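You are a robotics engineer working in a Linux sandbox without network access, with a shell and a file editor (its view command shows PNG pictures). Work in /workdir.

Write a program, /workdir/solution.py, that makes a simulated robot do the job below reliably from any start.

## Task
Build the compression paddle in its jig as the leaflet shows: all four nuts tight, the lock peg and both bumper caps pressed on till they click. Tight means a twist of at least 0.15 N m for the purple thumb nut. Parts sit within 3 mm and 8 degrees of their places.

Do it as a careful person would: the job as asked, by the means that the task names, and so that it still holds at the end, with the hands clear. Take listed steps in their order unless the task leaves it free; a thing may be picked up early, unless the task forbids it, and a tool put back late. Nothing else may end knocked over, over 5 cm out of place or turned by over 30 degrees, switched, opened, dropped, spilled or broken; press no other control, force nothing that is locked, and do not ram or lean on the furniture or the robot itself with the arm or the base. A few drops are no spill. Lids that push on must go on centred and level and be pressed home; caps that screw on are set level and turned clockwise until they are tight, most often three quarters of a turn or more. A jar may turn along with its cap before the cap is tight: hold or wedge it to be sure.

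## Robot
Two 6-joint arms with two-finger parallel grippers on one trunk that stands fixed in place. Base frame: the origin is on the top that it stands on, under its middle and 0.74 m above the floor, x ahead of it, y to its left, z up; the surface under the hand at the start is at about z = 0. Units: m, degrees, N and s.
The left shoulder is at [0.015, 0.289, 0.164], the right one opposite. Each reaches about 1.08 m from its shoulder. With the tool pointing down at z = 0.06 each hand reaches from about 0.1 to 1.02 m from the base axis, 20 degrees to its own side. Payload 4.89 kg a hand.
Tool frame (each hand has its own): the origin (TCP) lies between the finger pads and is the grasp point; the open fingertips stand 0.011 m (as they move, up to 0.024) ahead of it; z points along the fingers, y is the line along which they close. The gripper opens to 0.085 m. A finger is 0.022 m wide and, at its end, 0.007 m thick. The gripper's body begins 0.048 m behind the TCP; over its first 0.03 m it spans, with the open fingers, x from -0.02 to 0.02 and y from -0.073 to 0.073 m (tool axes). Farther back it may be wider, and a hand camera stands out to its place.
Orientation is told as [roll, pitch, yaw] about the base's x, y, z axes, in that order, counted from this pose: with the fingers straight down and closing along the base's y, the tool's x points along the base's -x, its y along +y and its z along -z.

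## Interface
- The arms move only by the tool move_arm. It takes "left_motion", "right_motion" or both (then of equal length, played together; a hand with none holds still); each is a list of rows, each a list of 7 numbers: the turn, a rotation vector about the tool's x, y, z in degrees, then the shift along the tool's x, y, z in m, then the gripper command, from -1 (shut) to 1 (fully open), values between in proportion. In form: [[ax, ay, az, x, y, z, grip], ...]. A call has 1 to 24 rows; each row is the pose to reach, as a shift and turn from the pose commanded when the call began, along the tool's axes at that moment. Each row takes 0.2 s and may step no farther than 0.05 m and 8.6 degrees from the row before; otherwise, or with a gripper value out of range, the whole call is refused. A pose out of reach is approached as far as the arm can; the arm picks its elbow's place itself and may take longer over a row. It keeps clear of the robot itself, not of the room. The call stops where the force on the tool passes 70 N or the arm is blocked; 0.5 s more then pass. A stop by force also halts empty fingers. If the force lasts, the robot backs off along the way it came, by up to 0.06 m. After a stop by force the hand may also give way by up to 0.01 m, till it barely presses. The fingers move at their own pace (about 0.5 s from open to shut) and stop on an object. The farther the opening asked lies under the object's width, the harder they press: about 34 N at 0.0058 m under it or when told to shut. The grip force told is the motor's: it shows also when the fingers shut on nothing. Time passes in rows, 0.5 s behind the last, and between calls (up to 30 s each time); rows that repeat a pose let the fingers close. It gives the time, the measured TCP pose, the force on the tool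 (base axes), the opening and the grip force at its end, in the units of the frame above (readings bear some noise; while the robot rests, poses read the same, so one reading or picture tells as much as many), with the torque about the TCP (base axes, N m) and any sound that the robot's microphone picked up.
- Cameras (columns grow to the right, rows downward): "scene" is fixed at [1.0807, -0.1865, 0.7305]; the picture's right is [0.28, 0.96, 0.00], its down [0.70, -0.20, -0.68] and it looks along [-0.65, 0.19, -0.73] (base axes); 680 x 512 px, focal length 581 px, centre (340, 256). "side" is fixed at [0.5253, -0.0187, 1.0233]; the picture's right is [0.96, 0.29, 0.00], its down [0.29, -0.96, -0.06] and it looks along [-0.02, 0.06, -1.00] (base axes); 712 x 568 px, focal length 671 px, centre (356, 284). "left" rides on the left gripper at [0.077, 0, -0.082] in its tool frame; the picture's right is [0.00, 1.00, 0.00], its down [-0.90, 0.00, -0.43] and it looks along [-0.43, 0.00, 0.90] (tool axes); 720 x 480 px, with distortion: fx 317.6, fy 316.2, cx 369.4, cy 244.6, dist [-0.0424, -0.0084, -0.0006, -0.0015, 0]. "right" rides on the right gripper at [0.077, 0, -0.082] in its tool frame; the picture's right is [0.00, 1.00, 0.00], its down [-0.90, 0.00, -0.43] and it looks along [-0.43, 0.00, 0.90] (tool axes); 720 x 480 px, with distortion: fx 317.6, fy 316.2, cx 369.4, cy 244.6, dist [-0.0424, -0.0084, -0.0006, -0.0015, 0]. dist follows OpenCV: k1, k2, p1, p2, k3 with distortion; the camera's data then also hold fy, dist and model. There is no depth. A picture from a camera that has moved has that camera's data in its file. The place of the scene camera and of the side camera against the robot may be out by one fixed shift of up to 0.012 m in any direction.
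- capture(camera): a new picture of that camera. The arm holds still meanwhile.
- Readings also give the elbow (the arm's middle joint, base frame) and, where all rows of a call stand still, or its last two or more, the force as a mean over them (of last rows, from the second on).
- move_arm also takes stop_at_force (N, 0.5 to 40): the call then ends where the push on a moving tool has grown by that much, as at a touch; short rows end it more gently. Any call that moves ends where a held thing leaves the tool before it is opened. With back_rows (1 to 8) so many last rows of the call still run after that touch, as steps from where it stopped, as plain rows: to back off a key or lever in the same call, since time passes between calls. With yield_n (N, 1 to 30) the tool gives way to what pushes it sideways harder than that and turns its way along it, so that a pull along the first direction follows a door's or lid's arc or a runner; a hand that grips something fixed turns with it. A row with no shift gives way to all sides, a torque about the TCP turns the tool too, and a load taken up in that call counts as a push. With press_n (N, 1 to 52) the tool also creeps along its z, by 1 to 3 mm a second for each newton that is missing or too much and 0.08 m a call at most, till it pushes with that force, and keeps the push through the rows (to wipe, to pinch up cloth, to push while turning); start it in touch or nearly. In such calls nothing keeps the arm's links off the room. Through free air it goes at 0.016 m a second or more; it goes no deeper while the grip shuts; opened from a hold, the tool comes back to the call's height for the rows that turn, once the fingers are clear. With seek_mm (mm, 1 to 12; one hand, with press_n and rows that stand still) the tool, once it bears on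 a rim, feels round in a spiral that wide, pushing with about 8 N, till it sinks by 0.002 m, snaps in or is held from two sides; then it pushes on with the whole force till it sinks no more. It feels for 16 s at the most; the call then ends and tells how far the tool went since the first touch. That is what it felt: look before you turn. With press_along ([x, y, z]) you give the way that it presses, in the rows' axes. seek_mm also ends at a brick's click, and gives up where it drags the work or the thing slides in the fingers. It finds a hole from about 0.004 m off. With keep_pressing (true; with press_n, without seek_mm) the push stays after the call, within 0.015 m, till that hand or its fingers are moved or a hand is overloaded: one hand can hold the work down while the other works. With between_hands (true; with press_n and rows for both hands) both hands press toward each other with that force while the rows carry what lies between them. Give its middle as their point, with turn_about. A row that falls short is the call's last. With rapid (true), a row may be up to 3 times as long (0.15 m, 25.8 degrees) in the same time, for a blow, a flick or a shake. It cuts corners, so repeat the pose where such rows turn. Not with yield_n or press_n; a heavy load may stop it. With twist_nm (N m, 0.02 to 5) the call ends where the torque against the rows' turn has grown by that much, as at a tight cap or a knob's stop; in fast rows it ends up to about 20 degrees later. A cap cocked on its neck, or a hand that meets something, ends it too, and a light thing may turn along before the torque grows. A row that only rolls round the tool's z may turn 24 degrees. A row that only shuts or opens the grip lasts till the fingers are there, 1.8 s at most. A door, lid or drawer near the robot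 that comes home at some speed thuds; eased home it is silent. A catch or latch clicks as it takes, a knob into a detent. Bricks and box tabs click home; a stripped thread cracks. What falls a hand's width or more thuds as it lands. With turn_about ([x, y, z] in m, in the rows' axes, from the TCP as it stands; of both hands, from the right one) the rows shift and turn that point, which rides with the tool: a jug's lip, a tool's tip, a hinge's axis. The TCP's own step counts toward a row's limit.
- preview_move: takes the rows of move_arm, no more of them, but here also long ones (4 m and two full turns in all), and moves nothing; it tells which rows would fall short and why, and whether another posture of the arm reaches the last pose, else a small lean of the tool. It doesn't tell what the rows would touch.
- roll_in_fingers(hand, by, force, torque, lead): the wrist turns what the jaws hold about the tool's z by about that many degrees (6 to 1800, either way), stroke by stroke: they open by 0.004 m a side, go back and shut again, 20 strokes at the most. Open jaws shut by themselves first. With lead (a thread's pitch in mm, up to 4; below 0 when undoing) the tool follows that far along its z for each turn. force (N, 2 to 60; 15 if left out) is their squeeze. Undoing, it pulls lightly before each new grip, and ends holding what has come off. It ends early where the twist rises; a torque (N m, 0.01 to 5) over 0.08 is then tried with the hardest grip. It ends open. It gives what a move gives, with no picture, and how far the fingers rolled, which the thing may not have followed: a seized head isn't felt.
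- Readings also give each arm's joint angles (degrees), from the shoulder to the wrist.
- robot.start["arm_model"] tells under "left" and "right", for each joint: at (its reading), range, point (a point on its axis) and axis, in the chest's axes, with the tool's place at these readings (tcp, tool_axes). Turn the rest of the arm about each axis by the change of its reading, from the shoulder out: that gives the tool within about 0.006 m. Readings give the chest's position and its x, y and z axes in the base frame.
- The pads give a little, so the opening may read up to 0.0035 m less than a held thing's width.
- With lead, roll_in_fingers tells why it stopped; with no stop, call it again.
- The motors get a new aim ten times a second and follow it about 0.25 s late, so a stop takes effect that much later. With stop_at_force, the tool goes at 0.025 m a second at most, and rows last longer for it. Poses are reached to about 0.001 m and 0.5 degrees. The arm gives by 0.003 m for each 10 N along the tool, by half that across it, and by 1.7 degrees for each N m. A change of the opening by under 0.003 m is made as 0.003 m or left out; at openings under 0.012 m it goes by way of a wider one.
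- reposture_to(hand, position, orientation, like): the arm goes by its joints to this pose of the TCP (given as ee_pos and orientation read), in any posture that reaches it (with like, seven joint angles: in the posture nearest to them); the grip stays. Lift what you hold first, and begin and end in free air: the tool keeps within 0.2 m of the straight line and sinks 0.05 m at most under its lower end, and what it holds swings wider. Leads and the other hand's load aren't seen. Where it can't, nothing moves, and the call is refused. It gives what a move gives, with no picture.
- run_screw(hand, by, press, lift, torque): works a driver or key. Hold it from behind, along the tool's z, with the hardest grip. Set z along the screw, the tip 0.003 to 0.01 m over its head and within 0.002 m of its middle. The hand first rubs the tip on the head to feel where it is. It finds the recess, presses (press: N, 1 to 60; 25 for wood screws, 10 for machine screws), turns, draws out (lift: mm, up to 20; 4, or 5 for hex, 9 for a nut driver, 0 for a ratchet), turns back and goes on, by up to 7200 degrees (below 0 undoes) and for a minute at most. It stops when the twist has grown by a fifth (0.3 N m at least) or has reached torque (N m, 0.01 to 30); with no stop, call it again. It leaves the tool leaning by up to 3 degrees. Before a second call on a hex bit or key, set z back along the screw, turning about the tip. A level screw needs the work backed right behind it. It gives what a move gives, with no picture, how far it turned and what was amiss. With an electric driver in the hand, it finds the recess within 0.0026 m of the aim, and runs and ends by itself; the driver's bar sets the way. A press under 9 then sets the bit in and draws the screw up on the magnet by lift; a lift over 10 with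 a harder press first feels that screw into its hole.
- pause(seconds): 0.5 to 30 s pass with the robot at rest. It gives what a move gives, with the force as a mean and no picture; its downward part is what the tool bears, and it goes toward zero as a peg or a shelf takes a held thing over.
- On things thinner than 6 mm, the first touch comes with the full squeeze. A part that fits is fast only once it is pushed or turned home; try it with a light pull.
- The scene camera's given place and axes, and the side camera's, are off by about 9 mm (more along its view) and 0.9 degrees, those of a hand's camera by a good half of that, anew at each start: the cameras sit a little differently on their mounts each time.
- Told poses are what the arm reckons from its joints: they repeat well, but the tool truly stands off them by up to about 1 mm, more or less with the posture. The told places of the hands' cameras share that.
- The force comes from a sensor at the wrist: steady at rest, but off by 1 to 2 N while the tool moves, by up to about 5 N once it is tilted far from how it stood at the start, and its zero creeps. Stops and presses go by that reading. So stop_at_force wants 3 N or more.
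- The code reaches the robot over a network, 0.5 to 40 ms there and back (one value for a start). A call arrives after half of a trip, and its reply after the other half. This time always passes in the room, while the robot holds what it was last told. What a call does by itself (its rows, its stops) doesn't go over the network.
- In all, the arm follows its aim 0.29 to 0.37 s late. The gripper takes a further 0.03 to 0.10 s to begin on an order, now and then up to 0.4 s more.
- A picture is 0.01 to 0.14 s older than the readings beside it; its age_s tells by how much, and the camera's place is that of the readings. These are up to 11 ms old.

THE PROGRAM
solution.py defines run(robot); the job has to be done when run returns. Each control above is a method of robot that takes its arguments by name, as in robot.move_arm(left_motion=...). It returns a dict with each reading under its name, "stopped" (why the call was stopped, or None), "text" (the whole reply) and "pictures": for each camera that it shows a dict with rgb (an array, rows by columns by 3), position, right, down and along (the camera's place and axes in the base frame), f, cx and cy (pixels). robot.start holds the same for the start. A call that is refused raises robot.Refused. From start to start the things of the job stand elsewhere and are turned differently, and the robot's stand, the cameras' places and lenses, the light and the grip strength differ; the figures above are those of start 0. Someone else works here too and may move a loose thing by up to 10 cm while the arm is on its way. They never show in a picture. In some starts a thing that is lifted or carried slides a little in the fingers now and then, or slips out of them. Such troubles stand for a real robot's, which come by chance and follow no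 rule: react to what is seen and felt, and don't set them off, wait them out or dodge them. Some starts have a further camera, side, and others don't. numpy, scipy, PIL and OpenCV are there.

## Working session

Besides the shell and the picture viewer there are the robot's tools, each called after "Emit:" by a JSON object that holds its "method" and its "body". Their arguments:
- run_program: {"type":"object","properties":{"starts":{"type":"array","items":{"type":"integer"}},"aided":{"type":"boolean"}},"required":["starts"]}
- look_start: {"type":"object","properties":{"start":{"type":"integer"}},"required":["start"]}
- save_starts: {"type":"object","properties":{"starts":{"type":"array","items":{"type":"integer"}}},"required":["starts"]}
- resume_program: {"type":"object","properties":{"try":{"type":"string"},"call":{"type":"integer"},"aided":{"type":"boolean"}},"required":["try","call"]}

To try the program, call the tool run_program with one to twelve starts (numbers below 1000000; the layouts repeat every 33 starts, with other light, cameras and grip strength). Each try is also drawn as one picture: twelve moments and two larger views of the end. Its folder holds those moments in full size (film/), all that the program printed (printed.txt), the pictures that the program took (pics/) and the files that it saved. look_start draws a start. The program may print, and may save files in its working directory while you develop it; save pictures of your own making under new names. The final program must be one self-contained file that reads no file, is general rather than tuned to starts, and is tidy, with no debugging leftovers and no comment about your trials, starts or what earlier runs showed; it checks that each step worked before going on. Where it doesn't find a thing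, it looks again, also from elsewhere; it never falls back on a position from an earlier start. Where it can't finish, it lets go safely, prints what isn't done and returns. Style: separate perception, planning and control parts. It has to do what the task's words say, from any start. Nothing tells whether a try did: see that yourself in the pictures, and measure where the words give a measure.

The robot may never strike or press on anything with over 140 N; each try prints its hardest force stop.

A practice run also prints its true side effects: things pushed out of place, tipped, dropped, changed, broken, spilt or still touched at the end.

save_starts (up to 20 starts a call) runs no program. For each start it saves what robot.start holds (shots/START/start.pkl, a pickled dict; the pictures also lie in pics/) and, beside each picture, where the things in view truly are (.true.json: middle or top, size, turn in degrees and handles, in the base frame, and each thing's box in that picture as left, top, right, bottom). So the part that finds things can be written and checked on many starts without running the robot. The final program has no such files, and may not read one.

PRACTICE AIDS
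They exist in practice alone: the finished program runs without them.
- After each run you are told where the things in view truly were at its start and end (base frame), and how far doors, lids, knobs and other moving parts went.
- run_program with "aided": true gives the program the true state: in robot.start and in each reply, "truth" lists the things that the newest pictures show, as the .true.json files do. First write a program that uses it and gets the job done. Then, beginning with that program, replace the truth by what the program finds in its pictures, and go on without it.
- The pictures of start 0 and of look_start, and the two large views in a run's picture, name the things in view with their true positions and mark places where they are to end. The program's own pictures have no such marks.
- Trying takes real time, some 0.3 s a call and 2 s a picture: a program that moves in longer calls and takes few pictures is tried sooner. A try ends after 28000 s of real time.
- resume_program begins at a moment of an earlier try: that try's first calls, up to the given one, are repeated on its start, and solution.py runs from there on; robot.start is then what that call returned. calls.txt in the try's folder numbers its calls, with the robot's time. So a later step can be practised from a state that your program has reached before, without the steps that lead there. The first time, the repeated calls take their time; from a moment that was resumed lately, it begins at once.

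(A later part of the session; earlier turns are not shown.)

```bash
cd /workdir && cat src/gg_room.py
```

```text
TRUNK = Shape(("grey", Cylinder(0, 0, 56, (0, 70))), ("dark", Box((-140, 72), (-36, 36), (60, 112))),
              ("dark", Cylinder(-10, 0, 30, (112, 600))), spacing=10.0)
HAND_CAMERA = Box((35, 105), (-25, 25), (-125, -65))
AMPLE_GAP, TRAVEL_GAP, LEAST_GAP = 20 * MM, 8 * MM, 1.2 * MM


def beads(links):
    """Balls (x, y, z, radius) that fill the capsules."""
    return np.array([(*point, radius + 2 * MM) for a, b, radius in links
                     for point in np.linspace(a, b, int(np.linalg.norm(b - a) / 0.025) + 2)])


def padded(points, radius):
    return np.c_[points, np.full(len(points), radius)]


@lru_cache(None)
def hand_boxes(opening):
    return Shape(*gripper(opening).pieces, ("black", HAND_CAMERA)).bounds


def box_gap(balls, pose, lows, highs):
    """The least distance between the balls and boxes that stand in the pose's frame."""
    points, reach = pose.local(balls[:, :3]), balls[:, 3:] + AMPLE_GAP
    near = np.all((points > lows.min(0) - reach) & (points < highs.max(0) + reach), 1)
    if not near.any():
        return AMPLE_GAP
    outside = np.maximum(np.maximum(lows[:, None] - points[near], points[near] - highs[:, None]), 0)
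    return float((np.sqrt((outside ** 2).sum(-1).min(0)) - balls[near, 3]).min())


class Room:
    """The space that one arm may use: all but the things on the bench, the trunk and the other arm."""

    def __init__(self, arm, bench, other_links, but=None):
        self.arm, self.bench = arm, bench
        low = [part.pose.at(part.kind.shape.skin) for part in bench.parts if part is not but]
        low += [tray.at(TRAY_RIM.skin) for tray in bench.trays]
        groups = [padded(np.concatenate([np.zeros((0, 3))] + low), 0.0), padded(TRUNK.skin, 4 * MM),
                  padded(bench.clutter, 20 * MM), padded(beads(other_links)[:, :3], 0.08)]
        groups += [padded(pose.at(shape.skin), 7 * MM) for shape, pose in bench.screens]
        self.balls = np.concatenate(groups)
        self.floor_plan = cKDTree(self.balls[self.balls[:, 2] < 0.2, :2])
        self.trees = [(cKDTree(group[:, :3]), group[0, 3]) for group in groups if len(group)]

    def gap(self, tool, opening, load=None):
        """How much room is left round the arm and its load, up to AMPLE_GAP; below zero if the pose is impossible."""
        posture = self.arm.posture(tool.p, tool.R[:, 2])
        if not posture.allows(bearing(posture.rest_axes.T @ tool.R[:, 0])):
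            return -1.0
        links = posture.links()
        moving, own = beads(links[2:]), beads(links[:5]) + (0, 0, 0, 6 * MM)
        gaps = [(tree.query(moving[:, :3], distance_upper_bound=radius + 0.09)[0] - moving[:, 3]).min() - radius - 4 * MM
                for tree, radius in self.trees]
        gaps += [(moving[:, 2] - moving[:, 3]).min() - 10 * MM, tool.at(HAND_CAMERA.corners())[:, 2].min() - 8 * MM]
        balls = np.concatenate([self.balls, own])
        gaps.append(box_gap(balls, tool, *hand_boxes(round(opening, 3))))
        if load:
            gaps.append(box_gap(balls, tool @ load.pose, *load.kind.shape.bounds))
        return min(AMPLE_GAP, *gaps)

    def route(self, start, goal, opening, load=None):
        """The poses to pass on the lowest clear way to the goal, or None."""
        ends = [(pose.p, max(self.gap(pose, opening, load), -0.01) - 1 * MM) for pose in (start, goal)]

        def clear(vias):
            for a, b in zip([start] + vias, vias):
                for pose in self.arm.line(a, b, 0.015, 8.0):
                    wanted = min(TRAVEL_GAP, *(gap + 0.15 * np.linalg.norm(pose.p - p) for p, gap in ends))
                    if self.gap(pose, opening, load) < wanted:
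                        return False
            return True

        if clear([goal]):
            return [goal]
        hub = self.arm.pose(self.bench.jig.p, -UP, (self.arm.roll(start) + self.arm.roll(goal)) / 2)
        for rise in (0.0, 0.015, 0.03, 0.05, 0.08, 0.12, 0.17, 0.24):
            height = min(start.p[2], goal.p[2]) + rise
            up, over = (pose.at_height(max(pose.p[2], height)) for pose in (start, goal))
            for vias in ([up, over], [up, hub.at_height(height), over], [hub.at_height(height)]):
                if clear(vias + [goal]):
                    return vias + [goal]
        return None

    def viewpoint(self, point, now, distance, across=None):
        """A pose from which the camera sees the point, if possible from another side than it does from `across`."""
        def cost(pose, tilt):
            same_side = across is not None and pose.R[:2, 0] @ across.R[:2, 0] > 0.35
            ahead = self.arm.roll(across) if across is not None else self.arm.roll(pose)
            turning = abs(self.arm.roll(pose) - self.arm.roll(now)) + abs(self.arm.roll(pose) - ahead)
            return 6 * abs(tilt) + 400 * same_side + turning

        options = []
        for tilt, yaw in product((0, -25, 25, 45), YAWS):
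            axes = leaning(yaw, tilt)
            pose = Pose(point - axes[:, 2] * distance, axes)
            options.append((cost(pose, tilt), pose))
        for _, pose in sorted(options, key=lambda option: option[0]):
            if self.gap(pose, FULL_OPENING) >= TRAVEL_GAP:
                return pose
        return None

    def has_room_for(self, part):
        footprint = part.pose.at(part.kind.shape.skin)[::3, :2]
        return self.floor_plan.query(footprint)[0].min() > 8 * MM and all(
            self.bench.on_table(xy, 0.02) for xy in part.pose.at(part.kind.shape.corners)[::4])

    def free_spots(self, near, radius):
        """Level spots with this much room, within easy reach, the nearest first."""
        grid = patch(*((c - 0.36, c + 0.36) for c in self.bench.jig.p[:2]), 0.012)
        reach = np.linalg.norm(grid - self.arm.base[:2], axis=1)
        room = self.floor_plan.query(grid)[0]
        cost = np.linalg.norm(grid - near[:2], axis=1) - 3 * np.minimum(room, radius + 0.025)
        cost[(room < radius) | (reach < 0.3) | (reach > 0.8)] = np.inf
        while np.isfinite(cost.min()):
            spot = grid[cost.argmin()]
            if self.bench.on_table(spot, radius + 0.03):
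                cost[np.linalg.norm(grid - spot, axis=1) < 0.035] = np.inf
                yield spot
            else:
                cost[cost.argmin()] = np.inf


# ---------------------------------------------------------------------------
# Planning: grasps and transfers
# ---------------------------------------------------------------------------
YAWS = range(0, 360, 15)
FINGER_HALF_WIDTH = 11.0
HOVER = 0.06
GOOD_GAP = 5 * MM
HOLDS = {  # for an upright part, as {choice: cost}: fingertips over its foot (mm), shift (mm), turn (degrees)
    CUP: ({14: 0, 20: 2}, {0: 0}, {0: 0, 15: 0.2, -15: 0.2, 30: 0.4, -30: 0.4, 45: 0.8, -45: 0.8}),
    BLOCK: ({10: 0, 16: 2}, {0: 0, 12: 3, -12: 3}, {0: 0}),
    ARM: ({2.5: 0, 9: 8}, {0: 0, 18: 3, -18: 3}, {0: 0}),
    NUT: ({3: 0, 9.5: 4}, {0: 0, 4: 2, -4: 2}, None),
    CAP: ({3: 0, 9.5: 4}, {0: 0, 5: 2, -5: 2}, None),
    PEG: ({5: 0, 9.5: 1}, {0: 0, 5: 2, -5: 2}, None),
    RED_PIN: ({14: 0}, {0: 0, 6: 2, -6: 2}, None),
    YELLOW_PIN: ({14: 0}, {0: 0, 6: 2, -6: 2}, None),
}
SLACKS = {12: 0, 7: 2}
TILTS = {0: 0, -15: 3, 15: 3, -30: 4, 30: 4, 45: 6, 55: 8}


def leaning(yaw, tilt):
    """The tool's axes, leaning about the line along which it closes; a positive tilt lifts the camera's side."""
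    return turn(UP, yaw) @ turn(Y_AXIS, tilt) @ FINGERS_DOWN


class Grasp:
    """A way to take a part where it is.

    The closed fingertips end `height` over its underside and `shift` beside its middle, and open `slack` wider than
    `width` (mm). The part is to be turned over by `tip` degrees about the line along which the fingers close.
    """

    def __init__(self, part, cost, yaw, tilt, height, shift, width, slack, tip=0):
        self.part, self.cost, self.tip = part, cost * MM, tip
        self.yaw, self.tilt, self.height, self.shift = yaw, tilt, height, shift
        self.width, self.opening = width, width + slack * MM

    @cached_property
    def tool(self):
        lean, axes = FINGER_HALF_WIDTH * np.sin(np.radians(self.tilt)), leaning(self.yaw, self.tilt)
        offset = heading(self.yaw) * (self.shift - lean) + UP * (self.height + abs(lean))
        tips = np.r_[self.part.centre[:2], self.part.bottom] + offset * MM
        return Pose(tips - axes[:, 2] * fingertip_reach(self.width), axes)

    @property
    def held(self):
        """The part's pose in the tool's frame."""
        return self.tool.inverse() @ self.part.pose

    @property
    def plain(self):
        """Upright, centred and as deep as the part allows."""
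        return self.tilt == self.shift == 0 and self.height == min(HOLDS[self.part.kind][0])


def carrying_grasps(part):
    """Grasps that keep the part's attitude."""
    kind = part.kind
    heights, shifts, turns = HOLDS[kind]
    if part.lying:
        top = bearing(part.pose.R[:, 2])
        heights, shifts = {2: 0, 9.5: 4} if kind.radius > 8 * MM else {2: 0}, {0: 0, 4: 1, -4: 1}
        spans = [(top + yaw, kind.height if yaw % 180 else kind.width, yaw % 180 / 45) for yaw in range(0, 360, 90)]
    elif kind.radius:
        spans = [(yaw, kind.width, 0) for yaw in YAWS]
    else:
        spans = [(part.pose.yaw + yaw + flip, kind.width, cost) for yaw, cost in turns.items() for flip in (0, 180)]
    slacks = {5: 0} if kind is CUP else SLACKS
    return [Grasp(part, cost + TILTS[tilt] + heights[height] + shifts[shift] + slacks[slack],
                  yaw, tilt, height, shift, width, slack)
            for (yaw, width, cost), tilt, height, shift, slack in product(spans, TILTS, heights, shifts, slacks)]


def turning_grasps(part):
    """Grasps that stand a lying part up, or lay one down that stands on its head."""
    kind = part.kind
    if part.lying:
        foot = bearing(-part.pose.R[:, 2])
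        return [Grasp(part, cost + extra, foot + flip, tilt, 1.5, kind.height / MM / 2 + shift, kind.width, slack, 90)
                for flip in ((0,) if kind.two_ended else (0, 180)) for slack, cost in SLACKS.items()
                for tilt, shift, extra in ((-30, -17.5, 0), (-20, -16.5, 2))]
    return [Grasp(part, cost, yaw, 60, 2.5, 16.5 - kind.radius / MM, kind.width, slack, -90)
            for yaw in YAWS for slack, cost in SLACKS.items()]


class Transfer:
    """A grasp, and the pose in which its part is to be let go: in its seat (`final`), or on a free spot."""

    def __init__(self, grasp, goal, final=False):
        self.grasp, self.goal, self.final = grasp, goal, final


class Planner:
    """Plans how a part gets to its seat from the tool's pose `now`; `barred` are tool poses that have failed."""

    def __init__(self, room, now, barred):
        self.room, self.now, self.barred = room, now, barred

    def access(self, tool, width, opening):
        """The least gap while the fingers come down to the tool's pose and close, or open and go up."""
        gap = self.room.gap(tool, width)
        for height in (0.0, HOVER, 0.012, 0.03):
            if gap >= LEAST_GAP:
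                gap = min(gap, self.room.gap(tool.raised(height), opening))
        return gap

    def penalty(self, tool):
        return 20 * MM * sum(flat_distance(tool.p, bad.p) < 0.008 and tool.angle_to(bad) < 20 for bad in self.barred)

    def usable(self, grasps):
        """The grasps for which there is room, the best first."""
        def cost(grasp):
            return grasp.cost + abs(wrap(grasp.yaw + 180 - self.now.yaw)) / 200 * MM

        waiting = []
        for grasp in sorted(grasps, key=cost):
            while waiting and waiting[0][0] <= cost(grasp):
                yield waiting.pop(0)[1]
            gap = self.access(grasp.tool, grasp.width, grasp.opening)
            if gap >= LEAST_GAP:
                waiting.append((cost(grasp) + max(0.0, GOOD_GAP - gap) + self.penalty(grasp.tool), grasp))
                waiting.sort(key=lambda entry: entry[0])
        yield from (grasp for _, grasp in waiting)

    def best_of(self, tools, width, opening, sweep=(0,), near=None):
        """The index of the tool pose with the most room and the least turning, or None."""
        arm, losses = self.room.arm, []
        for tool in tools:
            gap = self.access(tool, width, opening)
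            for roll in sweep:
                if gap >= LEAST_GAP and roll:
                    gap = min(gap, self.room.gap(tool @ Pose(R=turn(UP, roll)), opening))
            turning = abs(arm.roll(tool) - arm.roll(near or self.now)) / 200 * MM
            losses.append(max(0.0, GOOD_GAP - gap) + turning + self.penalty(tool) if gap >= LEAST_GAP else np.inf)
        return int(np.argmin(losses)) if np.isfinite(min(losses)) else None

    def to_seat(self, part, step, tries):
        seats = [step.seat(self.room.bench) @ Pose(R=turn(UP, yaw)) for yaw in step.turns]
        grasps = [grasp for grasp in carrying_grasps(part) if grasp.plain or not part.kind.radius]
        for grasp in islice(self.usable(grasps), 2 if part.kind.radius else tries):
            tools = [seat @ grasp.held.inverse() for seat in seats]
            best = self.best_of(tools, grasp.width, grasp.opening, step.sweep, grasp.tool)
            if best is not None:
                return Transfer(grasp, seats[best], final=True)
        return None

    def to_free_spot(self, grasp, step, near):
        """Where to set the part down so that it can be taken again in a better way."""
        part, kind = grasp.part, grasp.part.kind
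        for spot in islice(self.room.free_spots(near, kind.width / 2 + 0.026), 12):
            for spin in sorted(YAWS, key=lambda yaw: abs(wrap(yaw))):
                turned = Part(kind, Pose(R=turn(UP, spin) @ turn(grasp.tool.R[:, 1], grasp.tip) @ part.pose.R))
                shift = np.r_[spot - turned.centre[:2], self.room.bench.floor(spot) - turned.bottom]
                rested = Part(kind, turned.pose.shifted(shift))
                tool = rested.pose @ grasp.held.inverse()
                if self.penalty(tool) or not self.room.has_room_for(rested):
                    continue
                if self.access(tool, grasp.width, grasp.opening) < 3 * MM:
                    continue
                onward = self.to_seat(rested, step, 6) if rested.upright else next(self.usable(turning_grasps(rested)), None)
                if onward and self.room.route(grasp.tool.raised(HOVER), tool.raised(HOVER / 2), grasp.width,
                                              Part(kind, grasp.held)):
                    return Transfer(grasp, rested.pose)
        return None

    def plan(self, part, step):
        """The next transfer of a part on its way to the step's seat, or None."""
        if part.upright and (direct := self.to_seat(part, step, 30)):
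            return direct
        for grasps in ([] if part.upright else turning_grasps(part), carrying_grasps(part)):
            for grasp in islice(self.usable(grasps), 6):
                if transfer := self.to_free_spot(grasp, step, part.centre):
                    return transfer
        return None


# ---------------------------------------------------------------------------
# Planning: the steps of the leaflet
# ---------------------------------------------------------------------------
class Step:
    """One part to put in. Its seat lies at `offset` (mm) in the frame of its base, or of both its bases.

    On its way down it meets the work `entry` mm over the seat, and rests `rest` mm over it till it is fastened.
    """

    def __init__(self, name, kind, bases, offset, entry, rest=0.0):
        self.name, self.kind, self.bases = name, kind, bases
        self.offset, self.entry, self.rest = Pose(np.array(offset) * MM), entry * MM, rest * MM
        self.turns = YAWS if kind.radius else (0,) if kind.two_ended else (0, 180)
        self.sweep = range(-120, 121, 30) if kind is NUT else (0,)

    def seat(self, bench):
        first, *others = (bench.built[name].pose @ self.offset for name in self.bases)
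        if not others:
            return first
        along = first.p - others[0].p
        return Pose.level((first.p + others[0].p) / 2 - unit(along) * np.mean(ARM_HOLES) * MM, bearing(along))


NAMED_SIDES = {"left": -1, "right": 1}
STEPS = (
    Step("cup", CUP, ["jig"], (0, -43, 10), 7),
    Step("block", BLOCK, ["jig"], (0, 57, 10), 9.5),
    *(Step(f"{side} arm", ARM, ["block", "cup"], (60 * s, 0, 28), 18) for side, s in NAMED_SIDES.items()),
    *(Step(f"{side} nut on the {base}", NUT, [base], (60 * s, 0, 40), 6, 6)
      for base in ("block", "cup") for side, s in NAMED_SIDES.items()),
    Step("yellow pin", YELLOW_PIN, ["block"], (30, 0, 17), 11),
    Step("red pin", RED_PIN, ["block"], (-30, 0, 17), 11),
    Step("lock peg", PEG, ["block"], (0, 0, 28), 8, 8),
    *(Step(f"{side} cap", CAP, [f"{side} arm"], (ARM_POST, 0, 12), 8, 5.5) for side in NAMED_SIDES))
```

```bash
cd /workdir && cat src/h_control.py src/i_job.py
```

```text
# ---------------------------------------------------------------------------
# Control: one hand
# ---------------------------------------------------------------------------
ROW_SHIFT, ROW_TURN, ROWS_PER_CALL = 0.04, 7.5, 24
TOUCH = 6.0


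def fingers_down(position, yaw):
    return Pose(position, turn(UP, yaw) @ FINGERS_DOWN)


class Hand:
    """Moves one arm. `pose` is where the tool is, `aim` where it was last told to be."""

    def __init__(self, robot, side):
        self.robot, self.side = robot, side
        self.arm, self.lens = Linkage(robot.start, side), Lens()
        self.read(robot.start)
        self.aim = self.pose
        self.grip = self.opening if self.squeeze < 5 else 0.0

    def read(self, reply):
        def told(name):
            return np.array(reply[f"{self.side}_{name}"], float)
        axes = Rotation.from_euler("xyz", told("orientation"), degrees=True).as_matrix() @ FINGERS_DOWN
        self.pose = Pose(told("ee_pos"), axes)
        self.force, self.moment, self.joints = told("force"), told("moment"), told("joint angles")
        self.opening, self.squeeze = float(told("grip_width")), float(told("grip_force"))
        self.reply = reply
        return reply

    def play(self, poses, **options):
        """One call through the given poses."""
        command = float(np.clip(2 * self.grip / FULL_OPENING - 1, -1, 1))
        steps = [self.aim.inverse() @ pose for pose in poses]
        rows = [[*Rotation.from_matrix(s.R).as_rotvec(degrees=True).tolist(), *s.p.tolist(), command] for s in steps]
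        reply = self.read(self.robot.move_arm(**{self.side + "_motion": rows}, **options))
        lag = np.r_[self.pose.p - poses[-1].p, Rotation.from_matrix(self.pose.R @ poses[-1].R.T).as_rotvec()]
        if reply["stopped"] or not self.is_at(poses[-1]):
            self.aim = self.pose
        else:
            self.aim = poses[-1].nudged(0.4 * lag) if np.linalg.norm(steps[-1].p) > 0.02 else poses[-1]
        return reply

    def is_at(self, pose):
        return np.linalg.norm(self.pose.p - pose.p) < 2 * MM and self.pose.angle_to(pose) < 2

    def follow(self, *goals, pace=ROW_SHIFT, **options):
        """Go in straight lines through the goals; tells whether the last one was reached."""
        for way in (goals, goals[-1:]):
            poses = [self.aim]
            for goal in way:
                if np.linalg.norm(goal.p - poses[-1].p) > 0.01 * MM or goal.angle_to(poses[-1]) > 0.01:
                    poses += self.arm.line(poses[-1], goal, pace, ROW_TURN) + [goal] * (1 if goal is goals[-1] else 2)
            for first in range(1, len(poses), ROWS_PER_CALL):
                if self.play(poses[first:first + ROWS_PER_CALL], **options)["stopped"]:
                    return False
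            if self.is_at(goals[-1]) or options or np.linalg.norm(self.pose.p - goals[-1].p) > 0.02:
                break
        return self.is_at(goals[-1])

    def lower(self, goal, stand_off):
        """Go straight down toward the goal, slowly over the last stretch, till something is touched."""
        if self.follow(goal.raised(stand_off), pace=0.005, stop_at_force=TOUCH):
            self.follow(goal, pace=0.002, stop_at_force=TOUCH)

        self.grip = opening
        self.play([self.aim])

    def holds(self, width):
        return self.squeeze > 8 and abs(self.opening + 1 * MM - width) < 3.5 * MM

    def press(self, force):
        """Push along the tool; tells whether a click was heard."""
        return "heard" in self.play([self.aim] * 5, press_n=force)["text"]

    def screw(self, degrees, torque):
        """Turn a nut clockwise in the fingers; tells how far, and whether the twist reached the torque."""
        reply = self.read(self.robot.roll_in_fingers(hand=self.side, by=degrees, force=15, torque=torque, lead=1.0))
        self.aim, self.grip = self.pose, self.opening
        return reply["fingers rolled"], "twist" in (reply["stopped"] or "")

    def unfold(self):
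        """Bring a wrist that is flipped over into the usual posture."""
        if self.arm.flipped:
            self.follow(self.pose.at_height(0.45))
            self.arm.flipped = False
            goal = self.arm.pose(self.pose.p + 0.1 * X_AXIS, -UP, 0)
            like = [float(angle) for angle in self.arm.posture(goal.p, -UP).joints(0)]
            self.read(self.robot.reposture_to(hand=self.side, position=goal.p.tolist(),
                                              orientation=[0, 0, goal.yaw + 180], like=like))
            self.aim = self.pose

    def links(self):
        """Capsules round the arm and its hand as they stand."""
        return self.arm.posture(self.pose.p, self.pose.R[:, 2]).links() + [(self.pose.at([0, 0, -0.12]), self.pose.p, 0.06)]

    def look(self):
        return View(self.robot.capture(camera=self.side)["pictures"][self.side], self.pose, self.opening, self.lens)


# ---------------------------------------------------------------------------
# The job
# ---------------------------------------------------------------------------
SURVEY_HEIGHT = 0.36
SURVEY = ((0.56, -0.14, -45), (0.44, -0.02, -135), (0.33, 0.15, -135), (0.27, 0.2, -45), (0.36, 0.02, 45))
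CALIBRATION = ((-150, 0.14, 0, 0), (-100, 0.10, -0.04, 0.04), (-50, 0.08, -0.03, 0), (0, 0.08, 0, 0),
               (50, 0.14, -0.02, 0.02), (100, 0.10, -0.04, -0.04), (150, 0.08, -0.03, 0))  # roll, height, shift
WORK_AREA = (0.4, -0.03)
ATTEMPTS = 3
TIGHT = 0.25


class Setback(Exception):
    """Something went wrong that a fresh attempt may mend."""


class Job:
    """The left hand builds the paddle; the right one, whose arm would brush the leaflet, keeps out of the way."""

    def __init__(self, robot):
        self.robot = robot
        self.hand, self.idle = Hand(robot, "left"), Hand(robot, "right")
        self.bench = Bench()
        self.grasp = self.load = None
        self.barred, self.work_views = [], []

    def room(self, but=None):
        return Room(self.hand.arm, self.bench, self.idle.links(), but)

    def planner(self, but=None):
        return Planner(self.room(but), self.hand.aim, self.barred)

    def go(self, goal, opening=None):
        """Travel to the goal by a clear way, with the load or with the fingers this far open."""
        hand = self.hand
        widest = self.grasp.width if self.load else max(opening, hand.opening)
        route = goal and self.room().route(hand.aim, goal, widest, self.load)
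        if not route and not self.load and hand.opening > opening + 3 * MM:
            hand.set_grip(opening)
            route = goal and self.room().route(hand.aim, goal, opening)
        if not route:
            raise Setback("there is no clear way")
        if not self.load:
            hand.grip = opening
        arrived = hand.follow(*route, pace=0.03 if self.load else ROW_SHIFT)
        if self.load and not hand.holds(self.grasp.width):
            raise Setback("the part left the fingers")
        if not arrived:
            self.barred.append(goal)
            raise Setback("the arm did not get there")
        if not self.load and abs(hand.opening - opening) > 3 * MM:
            hand.set_grip(opening)

    # --- looking -----------------------------------------------------------

    def survey(self, turned=0):
        views = []
        for x, y, yaw in SURVEY:
            pose = fingers_down((x, y, SURVEY_HEIGHT), yaw + turned)
            if abs(self.hand.arm.roll(pose)) < ROLL_LIMIT:
                self.hand.grip = FULL_OPENING
                self.hand.follow(self.hand.aim.at_height(SURVEY_HEIGHT), pose)
                views.append(self.hand.look())
        return views

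    def prepare(self):
        """Clear the right arm away, find the jig, measure the camera on it, and map the bench."""
        hand, bench = self.hand, self.bench
        self.idle.follow(self.idle.aim.at_height(max(0.36, self.idle.aim.p[2])), self.idle.arm.parked())
        hand.unfold()
        views = []
        for turned in (0, 40, -40):
            views += self.survey(turned)
            hand.lens.gain = table_gain([view.raw for view in views])
            bench.find_jig(views, WORK_AREA, 0.4)
            bench.find_leaflet(views, WORK_AREA, 0.48)
            if bench.built and bench.leaflet:
                break
        else:
            raise Setback("the jig and its leaflet were not found")
        close = []
        for roll, height, *shift in CALIBRATION:
            pose = hand.arm.pose(bench.jig.p + UP * height, -UP, roll) @ Pose((*shift, 0))
            if self.room().gap(pose, FULL_OPENING) >= AMPLE_GAP:
                self.go(pose, FULL_OPENING)
                close.append(hand.look())
        fit = calibrate(views + close, bench.jig)
        if fit.share < LEAST_SHARE:
            raise Setback("the camera could not be measured on the jig")
        bench.built[JIG.name].pose = fit.pose
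        bench.find_leaflet(views, WORK_AREA, 0.48)
        bench.find_furnishings(views, (WORK_AREA[0] - 0.05, WORK_AREA[1]), 0.52)
        bench.update(views, WORK_AREA, 0.44)

    def look_at(self, point, distance=0.085, across=None):
        self.go(self.room().viewpoint(point, self.hand.aim, distance, across), FULL_OPENING)
        return self.hand.look()

    def look_round(self, point):
        """Look from some height, from two sides, at all that lies round the point."""
        first = self.look_at(point, 0.17)
        self.bench.update([first, self.look_at(point, 0.17, first.tool)], point, 0.19)

    def choose(self, kind, misses):
        """A loose part of this kind; where none is known, search the bench for one."""
        for turned in (0, 40, -40, None):
            parts = [part for part in self.bench.loose if part.kind is kind]
            if parts:
                return min(parts, key=lambda part: (sum(flat_distance(part.centre, p) < 0.01 for p in misses),
                                                    not part.upright, flat_distance(part.centre, self.bench.jig.p)))
            if turned is not None:
                self.bench.update(self.survey(turned), WORK_AREA, 0.44)
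        raise Setback(f"no {kind.name} was found")

    def recognise(self, part, view):
        """Update the bench round a part from a close picture; returns the part as seen in it, or None."""
        seen = [other for other in self.bench.update([view], part.centre, 0.12) if other.kind is part.kind
                and flat_distance(other.centre, part.centre) < 0.02 and (other.kind is not PEG or other.quality > 0.45)]
        if seen:
            return min(seen, key=lambda other: flat_distance(other.centre, part.centre))
        return part if part in self.bench.loose and self.bench.track(part, view) else None

    # --- fetching ----------------------------------------------------------

    def close_in(self, step, part):
        """Look at a part from two sides, ending over it; returns its next transfer, or None if it has moved."""
        planned = self.planner(part).plan(part, step)
        first = self.look_at(part.centre, across=planned and planned.grasp.tool)
        seen = self.recognise(part, first)
        if seen is None:
            self.bench.loose = [other for other in self.bench.loose if other is not part]
            self.look_round(part.centre)
            return None
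        grasp = self.plan(step, seen).grasp
        self.go(grasp.tool.raised(HOVER), grasp.opening)
        second = self.hand.look()
        part = self.recognise(seen, second) or seen
        if part not in self.bench.loose or flat_distance(part.centre, seen.centre) > 3 * MM:
            return None
        sharpen(part, [first, second], self.bench.screens_round(part))
        return self.plan(step, part)

    def plan(self, step, part):
        transfer = self.planner(part).plan(part, step)
        if transfer is None:
            raise Setback("there is no room to take the part")
        return transfer

    def pick(self, grasp):
        hand, part = self.hand, grasp.part
        self.go(grasp.tool.raised(HOVER), grasp.opening)
        if not hand.follow(grasp.tool, pace=0.005, stop_at_force=TOUCH):
            self.barred.append(grasp.tool)
            raise Setback("the fingers met something")
        hand.set_grip(grasp.width - (5 if part.kind is CUP else 7) * MM)
        if not hand.holds(grasp.width):
            self.barred.append(grasp.tool)
            raise Setback("the fingers missed the part")
        self.bench.loose.remove(part)
        self.grasp, self.load = grasp, Part(part.kind, grasp.held)
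        self.first_fit = fit_in_hand(hand.look(), part.kind, self.load.pose)
        hand.follow(grasp.tool.raised(HOVER), pace=0.015)

    def let_go(self):
        self.hand.set_grip(self.grasp.opening)
        self.load = None
        self.hand.follow(self.hand.aim.raised(HOVER), pace=0.015)

    def set_down(self, goal):
        tool = goal @ self.grasp.held.inverse()
        self.go(tool.raised(HOVER / 2))
        self.hand.lower(tool.raised(-3 * MM), 8 * MM)
        self.bench.loose.append(Part(self.load.kind, goal))
        self.let_go()

    def fetch(self, step, misses):
        """Get a part into the fingers so that it can go to its seat, moving it or turning it over first if need be."""
        part = None
        for _ in range(6):
            part = part or self.choose(step.kind, misses)
            misses.append(part.centre)
            transfer, part = self.close_in(step, part), None
            if transfer:
                self.pick(transfer.grasp)
                if transfer.final:
                    return transfer
                self.set_down(transfer.goal)
                part = self.bench.loose[-1]
        raise Setback("the part could not be taken")

    # --- putting in --------------------------------------------------------

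    def insert(self, step, transfer):
        """Lower the held part into its seat, aiming by a last look at the work and at the part in the fingers."""
        hand, bench = self.hand, self.bench
        variant = step.seat(bench).inverse() @ transfer.goal
        for _ in range(3):
            self.go((step.seat(bench) @ variant @ self.load.pose.inverse()).raised(step.entry + 0.015))
            view = hand.look()
            self.follow_slip(view)
            for base in step.bases:
                bench.refit(base, self.work_views + [view], [(step.kind.shape, view.tool @ self.load.pose)])
            tool = (step.seat(bench) @ variant @ self.load.pose.inverse()).raised(step.rest)
            hand.lower(tool.raised(-3 * MM), step.entry - step.rest + 7 * MM)
            if not hand.holds(self.grasp.width):
                raise Setback("the part left the fingers")
            if hand.pose.p[2] - tool.p[2] < 2.5 * MM:
                bench.built[step.name] = Part(step.kind, step.seat(bench))
                return
            hand.follow(hand.aim.raised(0.015))
        raise Setback("the part does not go in")

    def follow_slip(self, view):
        fit = fit_in_hand(view, self.load.kind, self.first_fit.pose)
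        return
        slip = fit.pose @ self.first_fit.pose.inverse()
        moved = Part(self.load.kind, slip @ self.load.pose)
        if min(fit.share, self.first_fit.share) > LEAST_SHARE and np.linalg.norm(moved.centre - self.load.centre) > 0.8 * MM:
            self.load, self.first_fit = moved, fit

    def screw_down(self, step):
        hand, turned = self.hand, 0
        self.load = None
        while turned < 9 * 360:
            rolled, tight = hand.screw(720, TIGHT)
            turned += rolled
            if tight or rolled < 700:
                break
        hand.follow(hand.aim.raised(HOVER), pace=0.015)
        if not tight:
            raise Setback("the nut does not get tight")

    def press_home(self, step):
        hand = self.hand
        top = step.seat(self.bench).p + UP * (step.rest + step.kind.height + fingertip_reach(0))
        tool = Pose(top, leaning(hand.aim.yaw + 180, 0))
        hand.set_grip(0)
        hand.lower(tool.raised(-step.rest), step.rest + 5 * MM)
        clicked = any(hand.press(force) for force in range(10, 51, 5))
        hand.follow(tool.raised(HOVER - step.kind.height), pace=0.015)
        if not clicked:
            raise Setback("the part does not click")

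    def confirm(self, step):
        centre = self.bench.jig.at([0, 0, 0.04])
        first = self.look_at(centre, 0.11)
        self.work_views = [first, self.look_at(centre, 0.11, first.tool)]
        for name, part in self.bench.built.items():
            if name == step.name or part.kind in (CUP, BLOCK, ARM):
                self.bench.refit(name, self.work_views)

    def recover(self, step):
        hand = self.hand
        if self.load and hand.holds(self.grasp.width):
            transfer = self.planner().to_free_spot(self.grasp, step, hand.pose.p)
            self.set_down(transfer.goal)
        else:
            self.load = None
            hand.set_grip(min(hand.opening + 0.01, FULL_OPENING))
            hand.follow(hand.aim.at_height(max(hand.aim.p[2], 0.11)), pace=0.015)
            self.look_round(np.r_[hand.aim.p[:2], 0.01])

    def do(self, step):
        misses = []
        for _ in range(ATTEMPTS):
            try:
                self.insert(step, self.fetch(step, misses))
                if step.kind is NUT:
                    self.screw_down(step)
                else:
                    self.let_go()
                    if step.rest:
                        self.press_home(step)
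                self.confirm(step)
                return True
            except Setback as setback:
                print(f"{step.name}: {setback}")
                if step.name in self.bench.built:
                    return False
                self.recover(step)
        return False

    def run(self):
        self.prepare()
        for step in STEPS:
            if not self.do(step):
                print("not done:", step.name)
                break
        self.hand.follow(self.hand.aim.at_height(0.25))


def run(robot):
    Job(robot).run()
```

```bash
cd /workdir && cat dev/xlib.py dev/lib.py dev/t_v.py dev/x.sh dev/none.py dev/e10.py dev/e9.py dev/tab.py; ls runs
```

```text
# ======== dev logging ========
import pickle,time,os,traceback
np.set_printoptions(precision=1,suppress=True,linewidth=200)
LOG=open('log.txt','w'); SHOTS=[]; STATE={'t':0,'job':None,'truth':None}
def log(*a): print('%6.1f'%STATE['t'],*a,file=LOG,flush=True)
def brief(r): return ' '.join(l for l in r['text'].split('\n') if not l.startswith(('clock','left_','right_','chest','left joints','right joints'))).replace("the force on the tool changed by as much as was asked; the commanded pose now lies on the row's line, as far along as the tool got",'TOUCH')[:300]
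_read=Hand.read
def read(self,reply):
    _read(self,reply); STATE['t']=reply.get('clock',STATE['t'])
    b=brief(reply) if reply is not self.robot.start else ''
    if b.strip(): log('   ~',self.side,self.pose.p*1000,'F',self.force,'M',np.round(self.moment*100),'w%.1f g%.0f'%(self.opening*1000,self.squeeze),b)
    return reply
Hand.read=read
def look(self):
    r=self.robot.capture(camera=self.side); pic=r['pictures'][self.side]; STATE['truth']=r.get('truth')
    who='/'.join(f.name for f in traceback.extract_stack()[-5:-1] if f.name not in('w','do','run','<module>'))
    n=len(SHOTS); SHOTS.append(dict(pic={k:v for k,v in pic.items() if k!='rgb'},p=self.pose.p,R=self.pose.R,opening=self.opening,truth=r.get('truth'),who=who,t=STATE['t'],mount=(self.lens.mount.p,self.lens.mount.R),gain=self.lens.gain))
    cv2.imwrite('v%03d.png'%n,pic['rgb'][...,::-1]); pickle.dump(SHOTS,open('shots.pkl','wb')); log('  look',n,who)
    return View(pic,self.pose,self.opening,self.lens)
Hand.look=look
NAME={'cup':'spot cup','block':'block','side arm':'side arm','nut':'nut','cap':'cap','red pin':'red','yellow pin':'yellow','lock peg':'peg','jig':'jig'}
def vs(p):
    l=[t for t in STATE['truth'] or [] if NAME[p.kind.name] in t['name']]
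    s='%s %s t%.0f q%.2f'%(p.kind.name,p.centre*1000,p.pose.tilt,p.quality)
    if not l: return s
    t=min(l,key=lambda t:flat_distance(t['centre'],p.centre))
    return s+' | true-est %s z%.1f tilt %s'%((np.array(t['centre'])-p.centre)[:2]*1000,(t['foot_top_z'][0]-p.bottom)*1000,t['tilt'])
def wrap_(owner,name,after=None,before=None):
    f=getattr(owner,name) if isinstance(owner,type) else owner[name]
    def w(*a,**k):
        if before: before(*a,**k)
        r=f(*a,**k)
        if after: after(r,*a,**k)
        return r
    setattr(owner,name,w) if isinstance(owner,type) else owner.__setitem__(name,w)
_print=print
def print(*a,**k):
    if 'file' in k: return _print(*a,**k)
    log('PRINT',*a); _print('%.0f'%STATE['t'],*a)
def dump(job,name): pickle.dump(dict(mount=(job.hand.lens.mount.p,job.hand.lens.mount.R),gain=job.hand.lens.gain,leaflet=(job.bench.leaflet.p,job.bench.leaflet.R),table=job.bench.table,trays=[(t.p,t.R) for t in job.bench.trays],clutter=job.bench.clutter,
    loose=[(p.kind.name,p.pose.p,p.pose.R,p.quality) for p in job.bench.loose],built={n:(p.kind.name,p.pose.p,p.pose.R) for n,p in job.bench.built.items()},aim=(job.hand.aim.p,job.hand.aim.R),calls=STATE.get('calls',0)),open('state_%s.pkl'%name.replace(' ','_'),'wb'))
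wrap_(Job,'do',before=lambda j,s,*a:(log('STEP',s.name,'loose',len(j.bench.loose),'call',STATE.get('calls')),dump(j,s.name)))
wrap_(Job,'pick',before=lambda j,g:log(' pick',vs(g.part),'yaw%.0f tilt%d h%.1f s%.1f open%.0f tip%d roll%.0f'%(g.yaw,g.tilt,g.height,g.shift,g.opening*1000,g.tip,j.hand.arm.roll(g.tool))),after=lambda r,j,g:log(' held w%.1f g%.0f'%(j.hand.opening*1000,j.hand.squeeze)))
wrap_(Job,'set_down',before=lambda j,g:log(' set_down at',g.p*1000,'tilt %.0f'%g.tilt))
wrap_(Hand,'lower',after=lambda r,h,g,s:log('  lowered, off goal',(h.pose.p-g.p)*1000,'F',h.force))
def _fih(r,view,kind,pose):
    a,b=Part(kind,pose),Part(kind,r.pose); log('  in hand: d',(b.centre-a.centre)*1000,'ang %.1f share %.2f n%d'%(pose.angle_to(r.pose),r.share,r.agreeing),'TRUE in tool',true_in_tool(view,kind,pose))
def true_in_tool(view,kind,pose):
    p=Part(kind,view.tool@pose); l=[t for t in STATE['truth'] or [] if NAME[kind.name] in t['name']]
    if not l: return ''
    t=min(l,key=lambda t:flat_distance(t['centre'],p.centre)); d=np.array(t['centre'])-p.centre; d[2]=t['foot_top_z'][0]-p.bottom
    return '%s tilt %s'%(d@view.tool.R*1000,t['tilt'])
wrap_(globals(),'fit_in_hand',after=_fih)
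def _rf0(b,name,*a,**k): STATE['old']=b.built[name].pose
wrap_(Bench,'refit',before=_rf0,after=lambda r,b,name,*a,**k:log('  refit',name,'d',(r.pose.p-STATE['old'].p)*1000,'%.1f deg share %.2f n%d'%(wrap(r.pose.yaw-STATE['old'].yaw),r.share,r.agreeing),vs(b.built[name]).split('|')[-1]))
def _sh0(part,*a): STATE['old']=part.centre
wrap_(globals(),'sharpen',before=_sh0,after=lambda r,part,*a:log('  sharpen d',(part.centre-STATE['old'])*1000))
wrap_(globals(),'calibrate',after=lambda r,v,*a:log('calibrated share %.2f n%d views %d mount'%(r.share,r.agreeing,len(v)),(v[0].lens.mount.p-Lens.NOMINAL.p)*1000))
wrap_(Job,'prepare',after=lambda r,j:log('prepared',[p.kind.name[:4] for p in j.bench.loose]))

def _fl(r,h,*g,**k):
    if 'stop_at_force' in k and r: log('   guarded arrive off',(h.pose.p-g[-1].p)*1000)
wrap_(Hand,'follow',after=_fl)

class Counting:
    def __init__(s,robot,start=None): s.r=robot; s.Refused=robot.Refused; s.start=start or robot.start
    def __getattr__(s,n):
        f=getattr(s.r,n)
        def w(**k):
            r=f(**k); STATE['calls']=STATE.get('calls',0)+1; return r
        return w
def restore(robot,folder,name):
    """Job as it was before the named step of an earlier try."""
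    d=pickle.load(open('/workdir/runs/%s/state_%s.pkl'%(folder,name.replace(' ','_')),'rb')); st=pickle.load(open('/workdir/runs/%s/start.pkl'%folder,'rb'))
    pickle.dump(st,open('start.pkl','wb')); STATE['calls']=d['calls']; r=Counting(robot,st); job=Job(r); rep=r.pause(seconds=0.5); job.hand.read(rep); job.idle.read(rep)
    job.hand.arm.flipped=False; job.hand.aim=Pose(*d['aim']); job.hand.grip=FULL_OPENING; job.idle.aim=job.idle.pose
    K={k.name:k for k in list(PARTS)+[JIG]}; B=job.bench; B.leaflet=Pose(*d['leaflet']); B.table=d['table']; B.trays=[Pose(*t) for t in d['trays']]; B.clutter=d['clutter']
    B.loose=[Part(K[k],Pose(p,R),q) for k,p,R,q in d['loose']]; B.built={n:Part(K[k],Pose(p,R)) for n,(k,p,R) in d['built'].items()}
    job.hand.lens.mount=Pose(*d['mount']); job.hand.lens.gain=d['gain']; job.hand.lens.calibrated=True
    return job
_run=run
def run(robot):
    pickle.dump({k:v for k,v in robot.start.items() if k!='pictures'},open('start.pkl','wb'))
    try: _run(Counting(robot))
    except Exception: log(traceback.format_exc()); raise
import glob,pickle,sys
PIXEL_ORIGIN=0.0
for f in sorted(glob.glob('/workdir/src/*.py')):
    exec(compile(open(f).read(),f,'exec'))
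sys.path.insert(0,'/workdir/dev')
from mont import mont
np.set_printoptions(precision=2,suppress=True,linewidth=200)
def cam_tool(pic):
    R=np.c_[pic['right'],pic['down'],pic['along']]; U,_,V=np.linalg.svd(R)
    return Pose(pic['position'],U@V)@nominal_mount().inverse()
def draw(view,items,box=None,k=4,gain=1.2,ms=None,pad=15):
    pts=[]
    for shape,pose in items:
        e,_=shape.visible_edges(pose.local(view.camera.p)); pts.append(view.project(pose.at(e.point)))
    pts=np.concatenate(pts)
    H,W=view.raw.shape[:2]
    if box is None:
        lo=np.clip(pts.min(0)-pad,0,[W-9,H-9]).astype(int); hi=np.clip(pts.max(0)+pad,lo+8,[W,H]).astype(int)
    else: lo,hi=np.array(box[:2]),np.array(box[2:])
    if k>20: k=k/max(hi-lo)
    im=np.clip(view.rgb[lo[1]:hi[1],lo[0]:hi[0],::-1]*gain,0,255).astype(np.uint8)
    im=cv2.resize(im,None,fx=k,fy=k,interpolation=cv2.INTER_CUBIC)
    for p in pts: cv2.circle(im,tuple(np.round(((p-lo+0.5)*k-0.5)*16).astype(int).tolist()),14,(0,255,0),-1,cv2.LINE_AA,4)
    if ms is not None:
        for p in ms.pixels: cv2.circle(im,tuple(np.round(((p-lo+0.5)*k-0.5)*16).astype(int).tolist()),14,(0,0,255),-1,cv2.LINE_AA,4)
    return im
def load(folder,name,lens):
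    d=pickle.load(open(f'/workdir/runs/{folder}/{name}.pkl','rb')); v=View(d[0],Pose(d[1],d[2]),d[3],lens); v.truth=d[4] if len(d)>4 else None; return v
def quick_balance(views):
    px=np.concatenate([v.raw[::6,::6].reshape(-1,3) for v in views]).astype(float)
    g=(px[:,1]>1.1*px[:,0])&(px[:,1]>1.02*px[:,2])&(px[:,0]>0.65*px[:,1])&(px[:,1]>50)
    views[0].lens.gain=TABLE_RGB/np.median(px[g],0)
def things(views):
    T={}
    for v in views:
        for t in v.truth or []: T.setdefault((t['name'],round(t['centre'][0]*100/2),round(t['centre'][1]*100/2)),t)
    return list(T.values())
class Run:
    def __init__(s,f):
        s.f='/workdir/runs/'+f; s.S=pickle.load(open(s.f+'/shots.pkl','rb')); s.lens=Lens(); s.lens.mount=Pose(*s.S[-1]['mount']); s.lens.gain=s.S[-1]['gain']
    def __getitem__(s,n):
        d=s.S[n]; pic=dict(d['pic']); pic['rgb']=np.ascontiguousarray(cv2.imread(s.f+'/v%03d.png'%n)[...,::-1]); v=View(pic,Pose(d['p'],d['R']),d['opening'],s.lens); v.truth=d['truth']; v.who=d['who']; v.n=n; return v
    def bench(s,name):
        d=pickle.load(open(s.f+'/state_%s.pkl'%name.replace(' ','_'),'rb')); K={k.name:k for k in list(PARTS)+[JIG]}; B=Bench(); B.leaflet=Pose(*d['leaflet']); B.table=d['table']; B.trays=[Pose(*t) for t in d['trays']]; B.clutter=d['clutter']
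        B.loose=[Part(K[k],Pose(p,R),q) for k,p,R,q in d['loose']]; B.built={n:Part(K[k],Pose(p,R)) for n,(k,p,R) in d['built'].items()}; return B
def show(view,items=(),box=None,k=1.0,gain=1.1,text=None,matches=None,pad=20):
    pts=[np.zeros((0,2))]
    for shape,pose in items:
        e,_=edges_in_sight(view,shape,pose,0,()); pts.append(view.project(pose.at(e.point)))
    pts=np.concatenate(pts); H,W=view.raw.shape[:2]
    if box=='auto': lo=np.clip(pts.min(0)-pad,0,[W-9,H-9]).astype(int); hi=np.clip(pts.max(0)+pad,lo+8,[W,H]).astype(int)
    elif box is None: lo,hi=np.array([0,0]),np.array([W,H])
    else: lo,hi=np.array(box[:2]),np.array(box[2:])
    if k>20: k=k/max(hi-lo)
    im=np.clip((view.raw[lo[1]:hi[1],lo[0]:hi[0]]*view.lens.gain)[...,::-1]*gain,0,255).astype(np.uint8)
    im=cv2.resize(im,None,fx=k,fy=k,interpolation=cv2.INTER_CUBIC if k>=1 else cv2.INTER_AREA)
    for P,c in ((pts,(0,255,0)),(matches.pixels if matches else [],(0,0,255))):
        for p in P: cv2.circle(im,tuple(np.round(((p-lo+0.5)*k-0.5)*16).astype(int).tolist()),12,c,-1,cv2.LINE_AA,4)
    if text: cv2.putText(im,str(text),(3,14),0,.5,(0,255,255))
    return im
from lib import *
def crop(R,n,point,half=.03,size=380,items=(),gain=1.2):
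    v=R[n]; c=v.project(np.array(point)); r=int(half*v.focal[0]/np.linalg.norm(v.camera.p-point))
    lo=np.clip(c-r,0,[720-2*r,480-2*r]).astype(int)
    return cv2.resize(show(v,items,box=(*lo,*(lo+2*r)),k=size,gain=gain,text=n),(size,size))
def grid(ims,cols,f='/tmp/a.png'):
    ims=ims+[ims[0]*0]*(-len(ims)%cols); cv2.imwrite(f,np.vstack([np.hstack(ims[i:i+cols]) for i in range(0,len(ims),cols)]))
if __name__=='__main__':
    R=Run('014_start0')
    grid([crop(R,75,(.624,-.004,.006)),crop(R,76,(.624,-.004,.006)),crop(R,78,(.543,.024,.012)),crop(R,79,(.543,.024,.012)),crop(R,88,(.34,-.017,.04),.05),crop(R,89,(.34,-.017,.04),.05),crop(R,69,(.68,-.129,.016)),crop(R,70,(.68,-.129,.016))],4)
#!/bin/bash
cat /workdir/src/*.py /workdir/dev/xlib.py "$1" > /workdir/solution.py; python3 -c "compile(open('/workdir/solution.py').read(),'s','exec')"

def run(robot):
    job=restore(robot,'014_start0','lock peg'); hand=job.hand; B=job.bench
    step=STEPS[-1]; seat=step.seat(B); pl=job.planner()
    tools=[fingers_down(seat.p+UP*.05,y) for y in YAWS]; tool=tools[pl.best_of(tools,0,0)].at_height(.058+.024)
    inward=unit((B.jig.at([0,-.02,0])-seat.p)*(1,1,0)); log('inward',inward*100)
    job.go(tool.raised(.02),0.0)
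    for ang in (12,20,30):
        hand.follow(tool.raised(.02)); hand.lower(tool.raised(-.003),.006); d=inward*np.sin(np.radians(ang))-UP*np.cos(np.radians(ang))
        for f in (10,15,20,25,30):
            hand.play([hand.aim]*5,press_n=f,press_along=(d@hand.aim.R).tolist()); hand.look()
            log(ang,'press',f,hand.pose.p*1000,hand.force,[(t['name'][:9],t['centre'][2],t['tilt']) for t in STATE['truth'] if any(k in t['name'] for k in('block',))],[t['centre'] for t in STATE['truth'] if 'jig' in t['name']])
        hand.follow(hand.aim.raised(.03),pace=.005)

VAR=[(-30,-13.5),(-20,-13.0),(-30,-17.5)]
_tg=turning_grasps
def turning_grasps(part):
    if not part.lying: return _tg(part)
    tilt,shift=VAR[STATE['var']]; kind=part.kind
    return [Grasp(part,cost,bearing(-part.pose.R[:,2]),tilt,1.5,15+shift,kind.width,slack,90) for slack,cost in SLACKS.items()]
def _run(robot):
    job=Job(robot); job.prepare(); step=[s for s in STEPS if s.kind is PEG][0]; hand=job.hand; B=job.bench
    for st in STEPS[:2]: B.built[st.name]=Part(st.kind,st.seat(B))
    # how near may the hand come to its own base
    for yaw,tilt in((60,-15),(60,0),(150,0),(240,0),(330,0),(330,15),(150,-15),(240,15)):
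        out=[]
        for r in np.arange(.27,.14,-.01):
            g=Pose(hand.arm.base*(1,1,0)+heading(-38)*r+UP*.035,leaning(yaw,tilt)); ps=hand.arm.line(hand.aim,g,.2,40)
            rows=[[*Rotation.from_matrix(x.R).as_rotvec(degrees=True).tolist(),*x.p.tolist(),-0.15] for x in [hand.aim.inverse()@p for p in ps]]
            rep=robot.preview_move(left_motion=rows); room=Room(hand.arm,Bench(),job.idle.links()); po=hand.arm.posture(g.p,g.R[:,2])
            if r==.27 and yaw==60 and tilt==0: log({k:str(v)[:200] for k,v in rep.items()})
            if 'short' in rep['text']:
                log('yaw',yaw,'tilt',tilt,'r %.2f gap %.0f bend %.0f lean %.0f'%(r,room.gap(g,.036)*1000,po.bend,po.lean),rep['text'][:260].replace('\n',' ')); break
    n=0
    for i in range(14):
        STATE['var']=n%3
        try:
            part=job.choose(PEG,[]); first=job.look_at(part.centre); seen=job.recognise(part,first)
            if seen is None:
                B.loose.remove(part); job.look_round(part.centre); continue
            pl=job.planner(seen); tr=None
            for g in islice(pl.usable(turning_grasps(seen)),4):
                if tr:=pl.to_free_spot(g,step,seen.centre): break
            if tr is None:
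                for g in islice(pl.usable([g for g in carrying_grasps(seen) if g.height<3 and abs(g.tilt)<20]),4):
                    if tr:=pl.to_free_spot(g,step,seen.centre): break
            log('TRIAL',i,'var',STATE['var'],'tip',tr and tr.grasp.tip); n+=tr.grasp.tip==90
            job.pick(tr.grasp); hand.look(); job.set_down(tr.goal)
        except Setback as e:
            log('SETBACK',e); job.recover(step)
import json,glob,os,collections,numpy as np
def truth(s):
    T={}
    out=[]
    for f in glob.glob(f'/workdir/shots/{s}/pics/*.true.json'):
        for t in json.load(open(f))['things']:
            k=(t['name'],tuple(t['centre']))
            T[k]=t
    return list(T.values())
if __name__=='__main__':
    S=sorted(int(x) for x in os.listdir('/workdir/shots'))
    by=collections.defaultdict(list)
    for s in S:
        for t in truth(s): by[t['name']].append((s,t))
    for n,l in by.items():
        c=np.array([t['centre'] for s,t in l])
        print(n,len(l),'x',c[:,0].min(),c[:,0].max(),'y',c[:,1].min(),c[:,1].max(),'z',sorted(set(c[:,2])),set(tuple(t['size']) for s,t in l))
        print('   yaw',[int(t['yaw']) for s,t in l][:40])
        print('   tilt',[(s,t['tilt']) for s,t in l if t['tilt']>0])
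    print([s for s in S if os.path.exists(f'/workdir/shots/{s}/pics/000_side.png')])
003_start0
004_start0
005_start0
006_start0
007_start0
008_start0
009_start0
010_start0
011_start1
011_start13
011_start18
011_start5
012_start0
012_start1
012_start5
013_start0
013_start1
013_start4
013_start5
014_start0
014_start1
014_start5
014_start7
015_start1
015_start5
015_start7
016_start0
017_start0
018_start0
```

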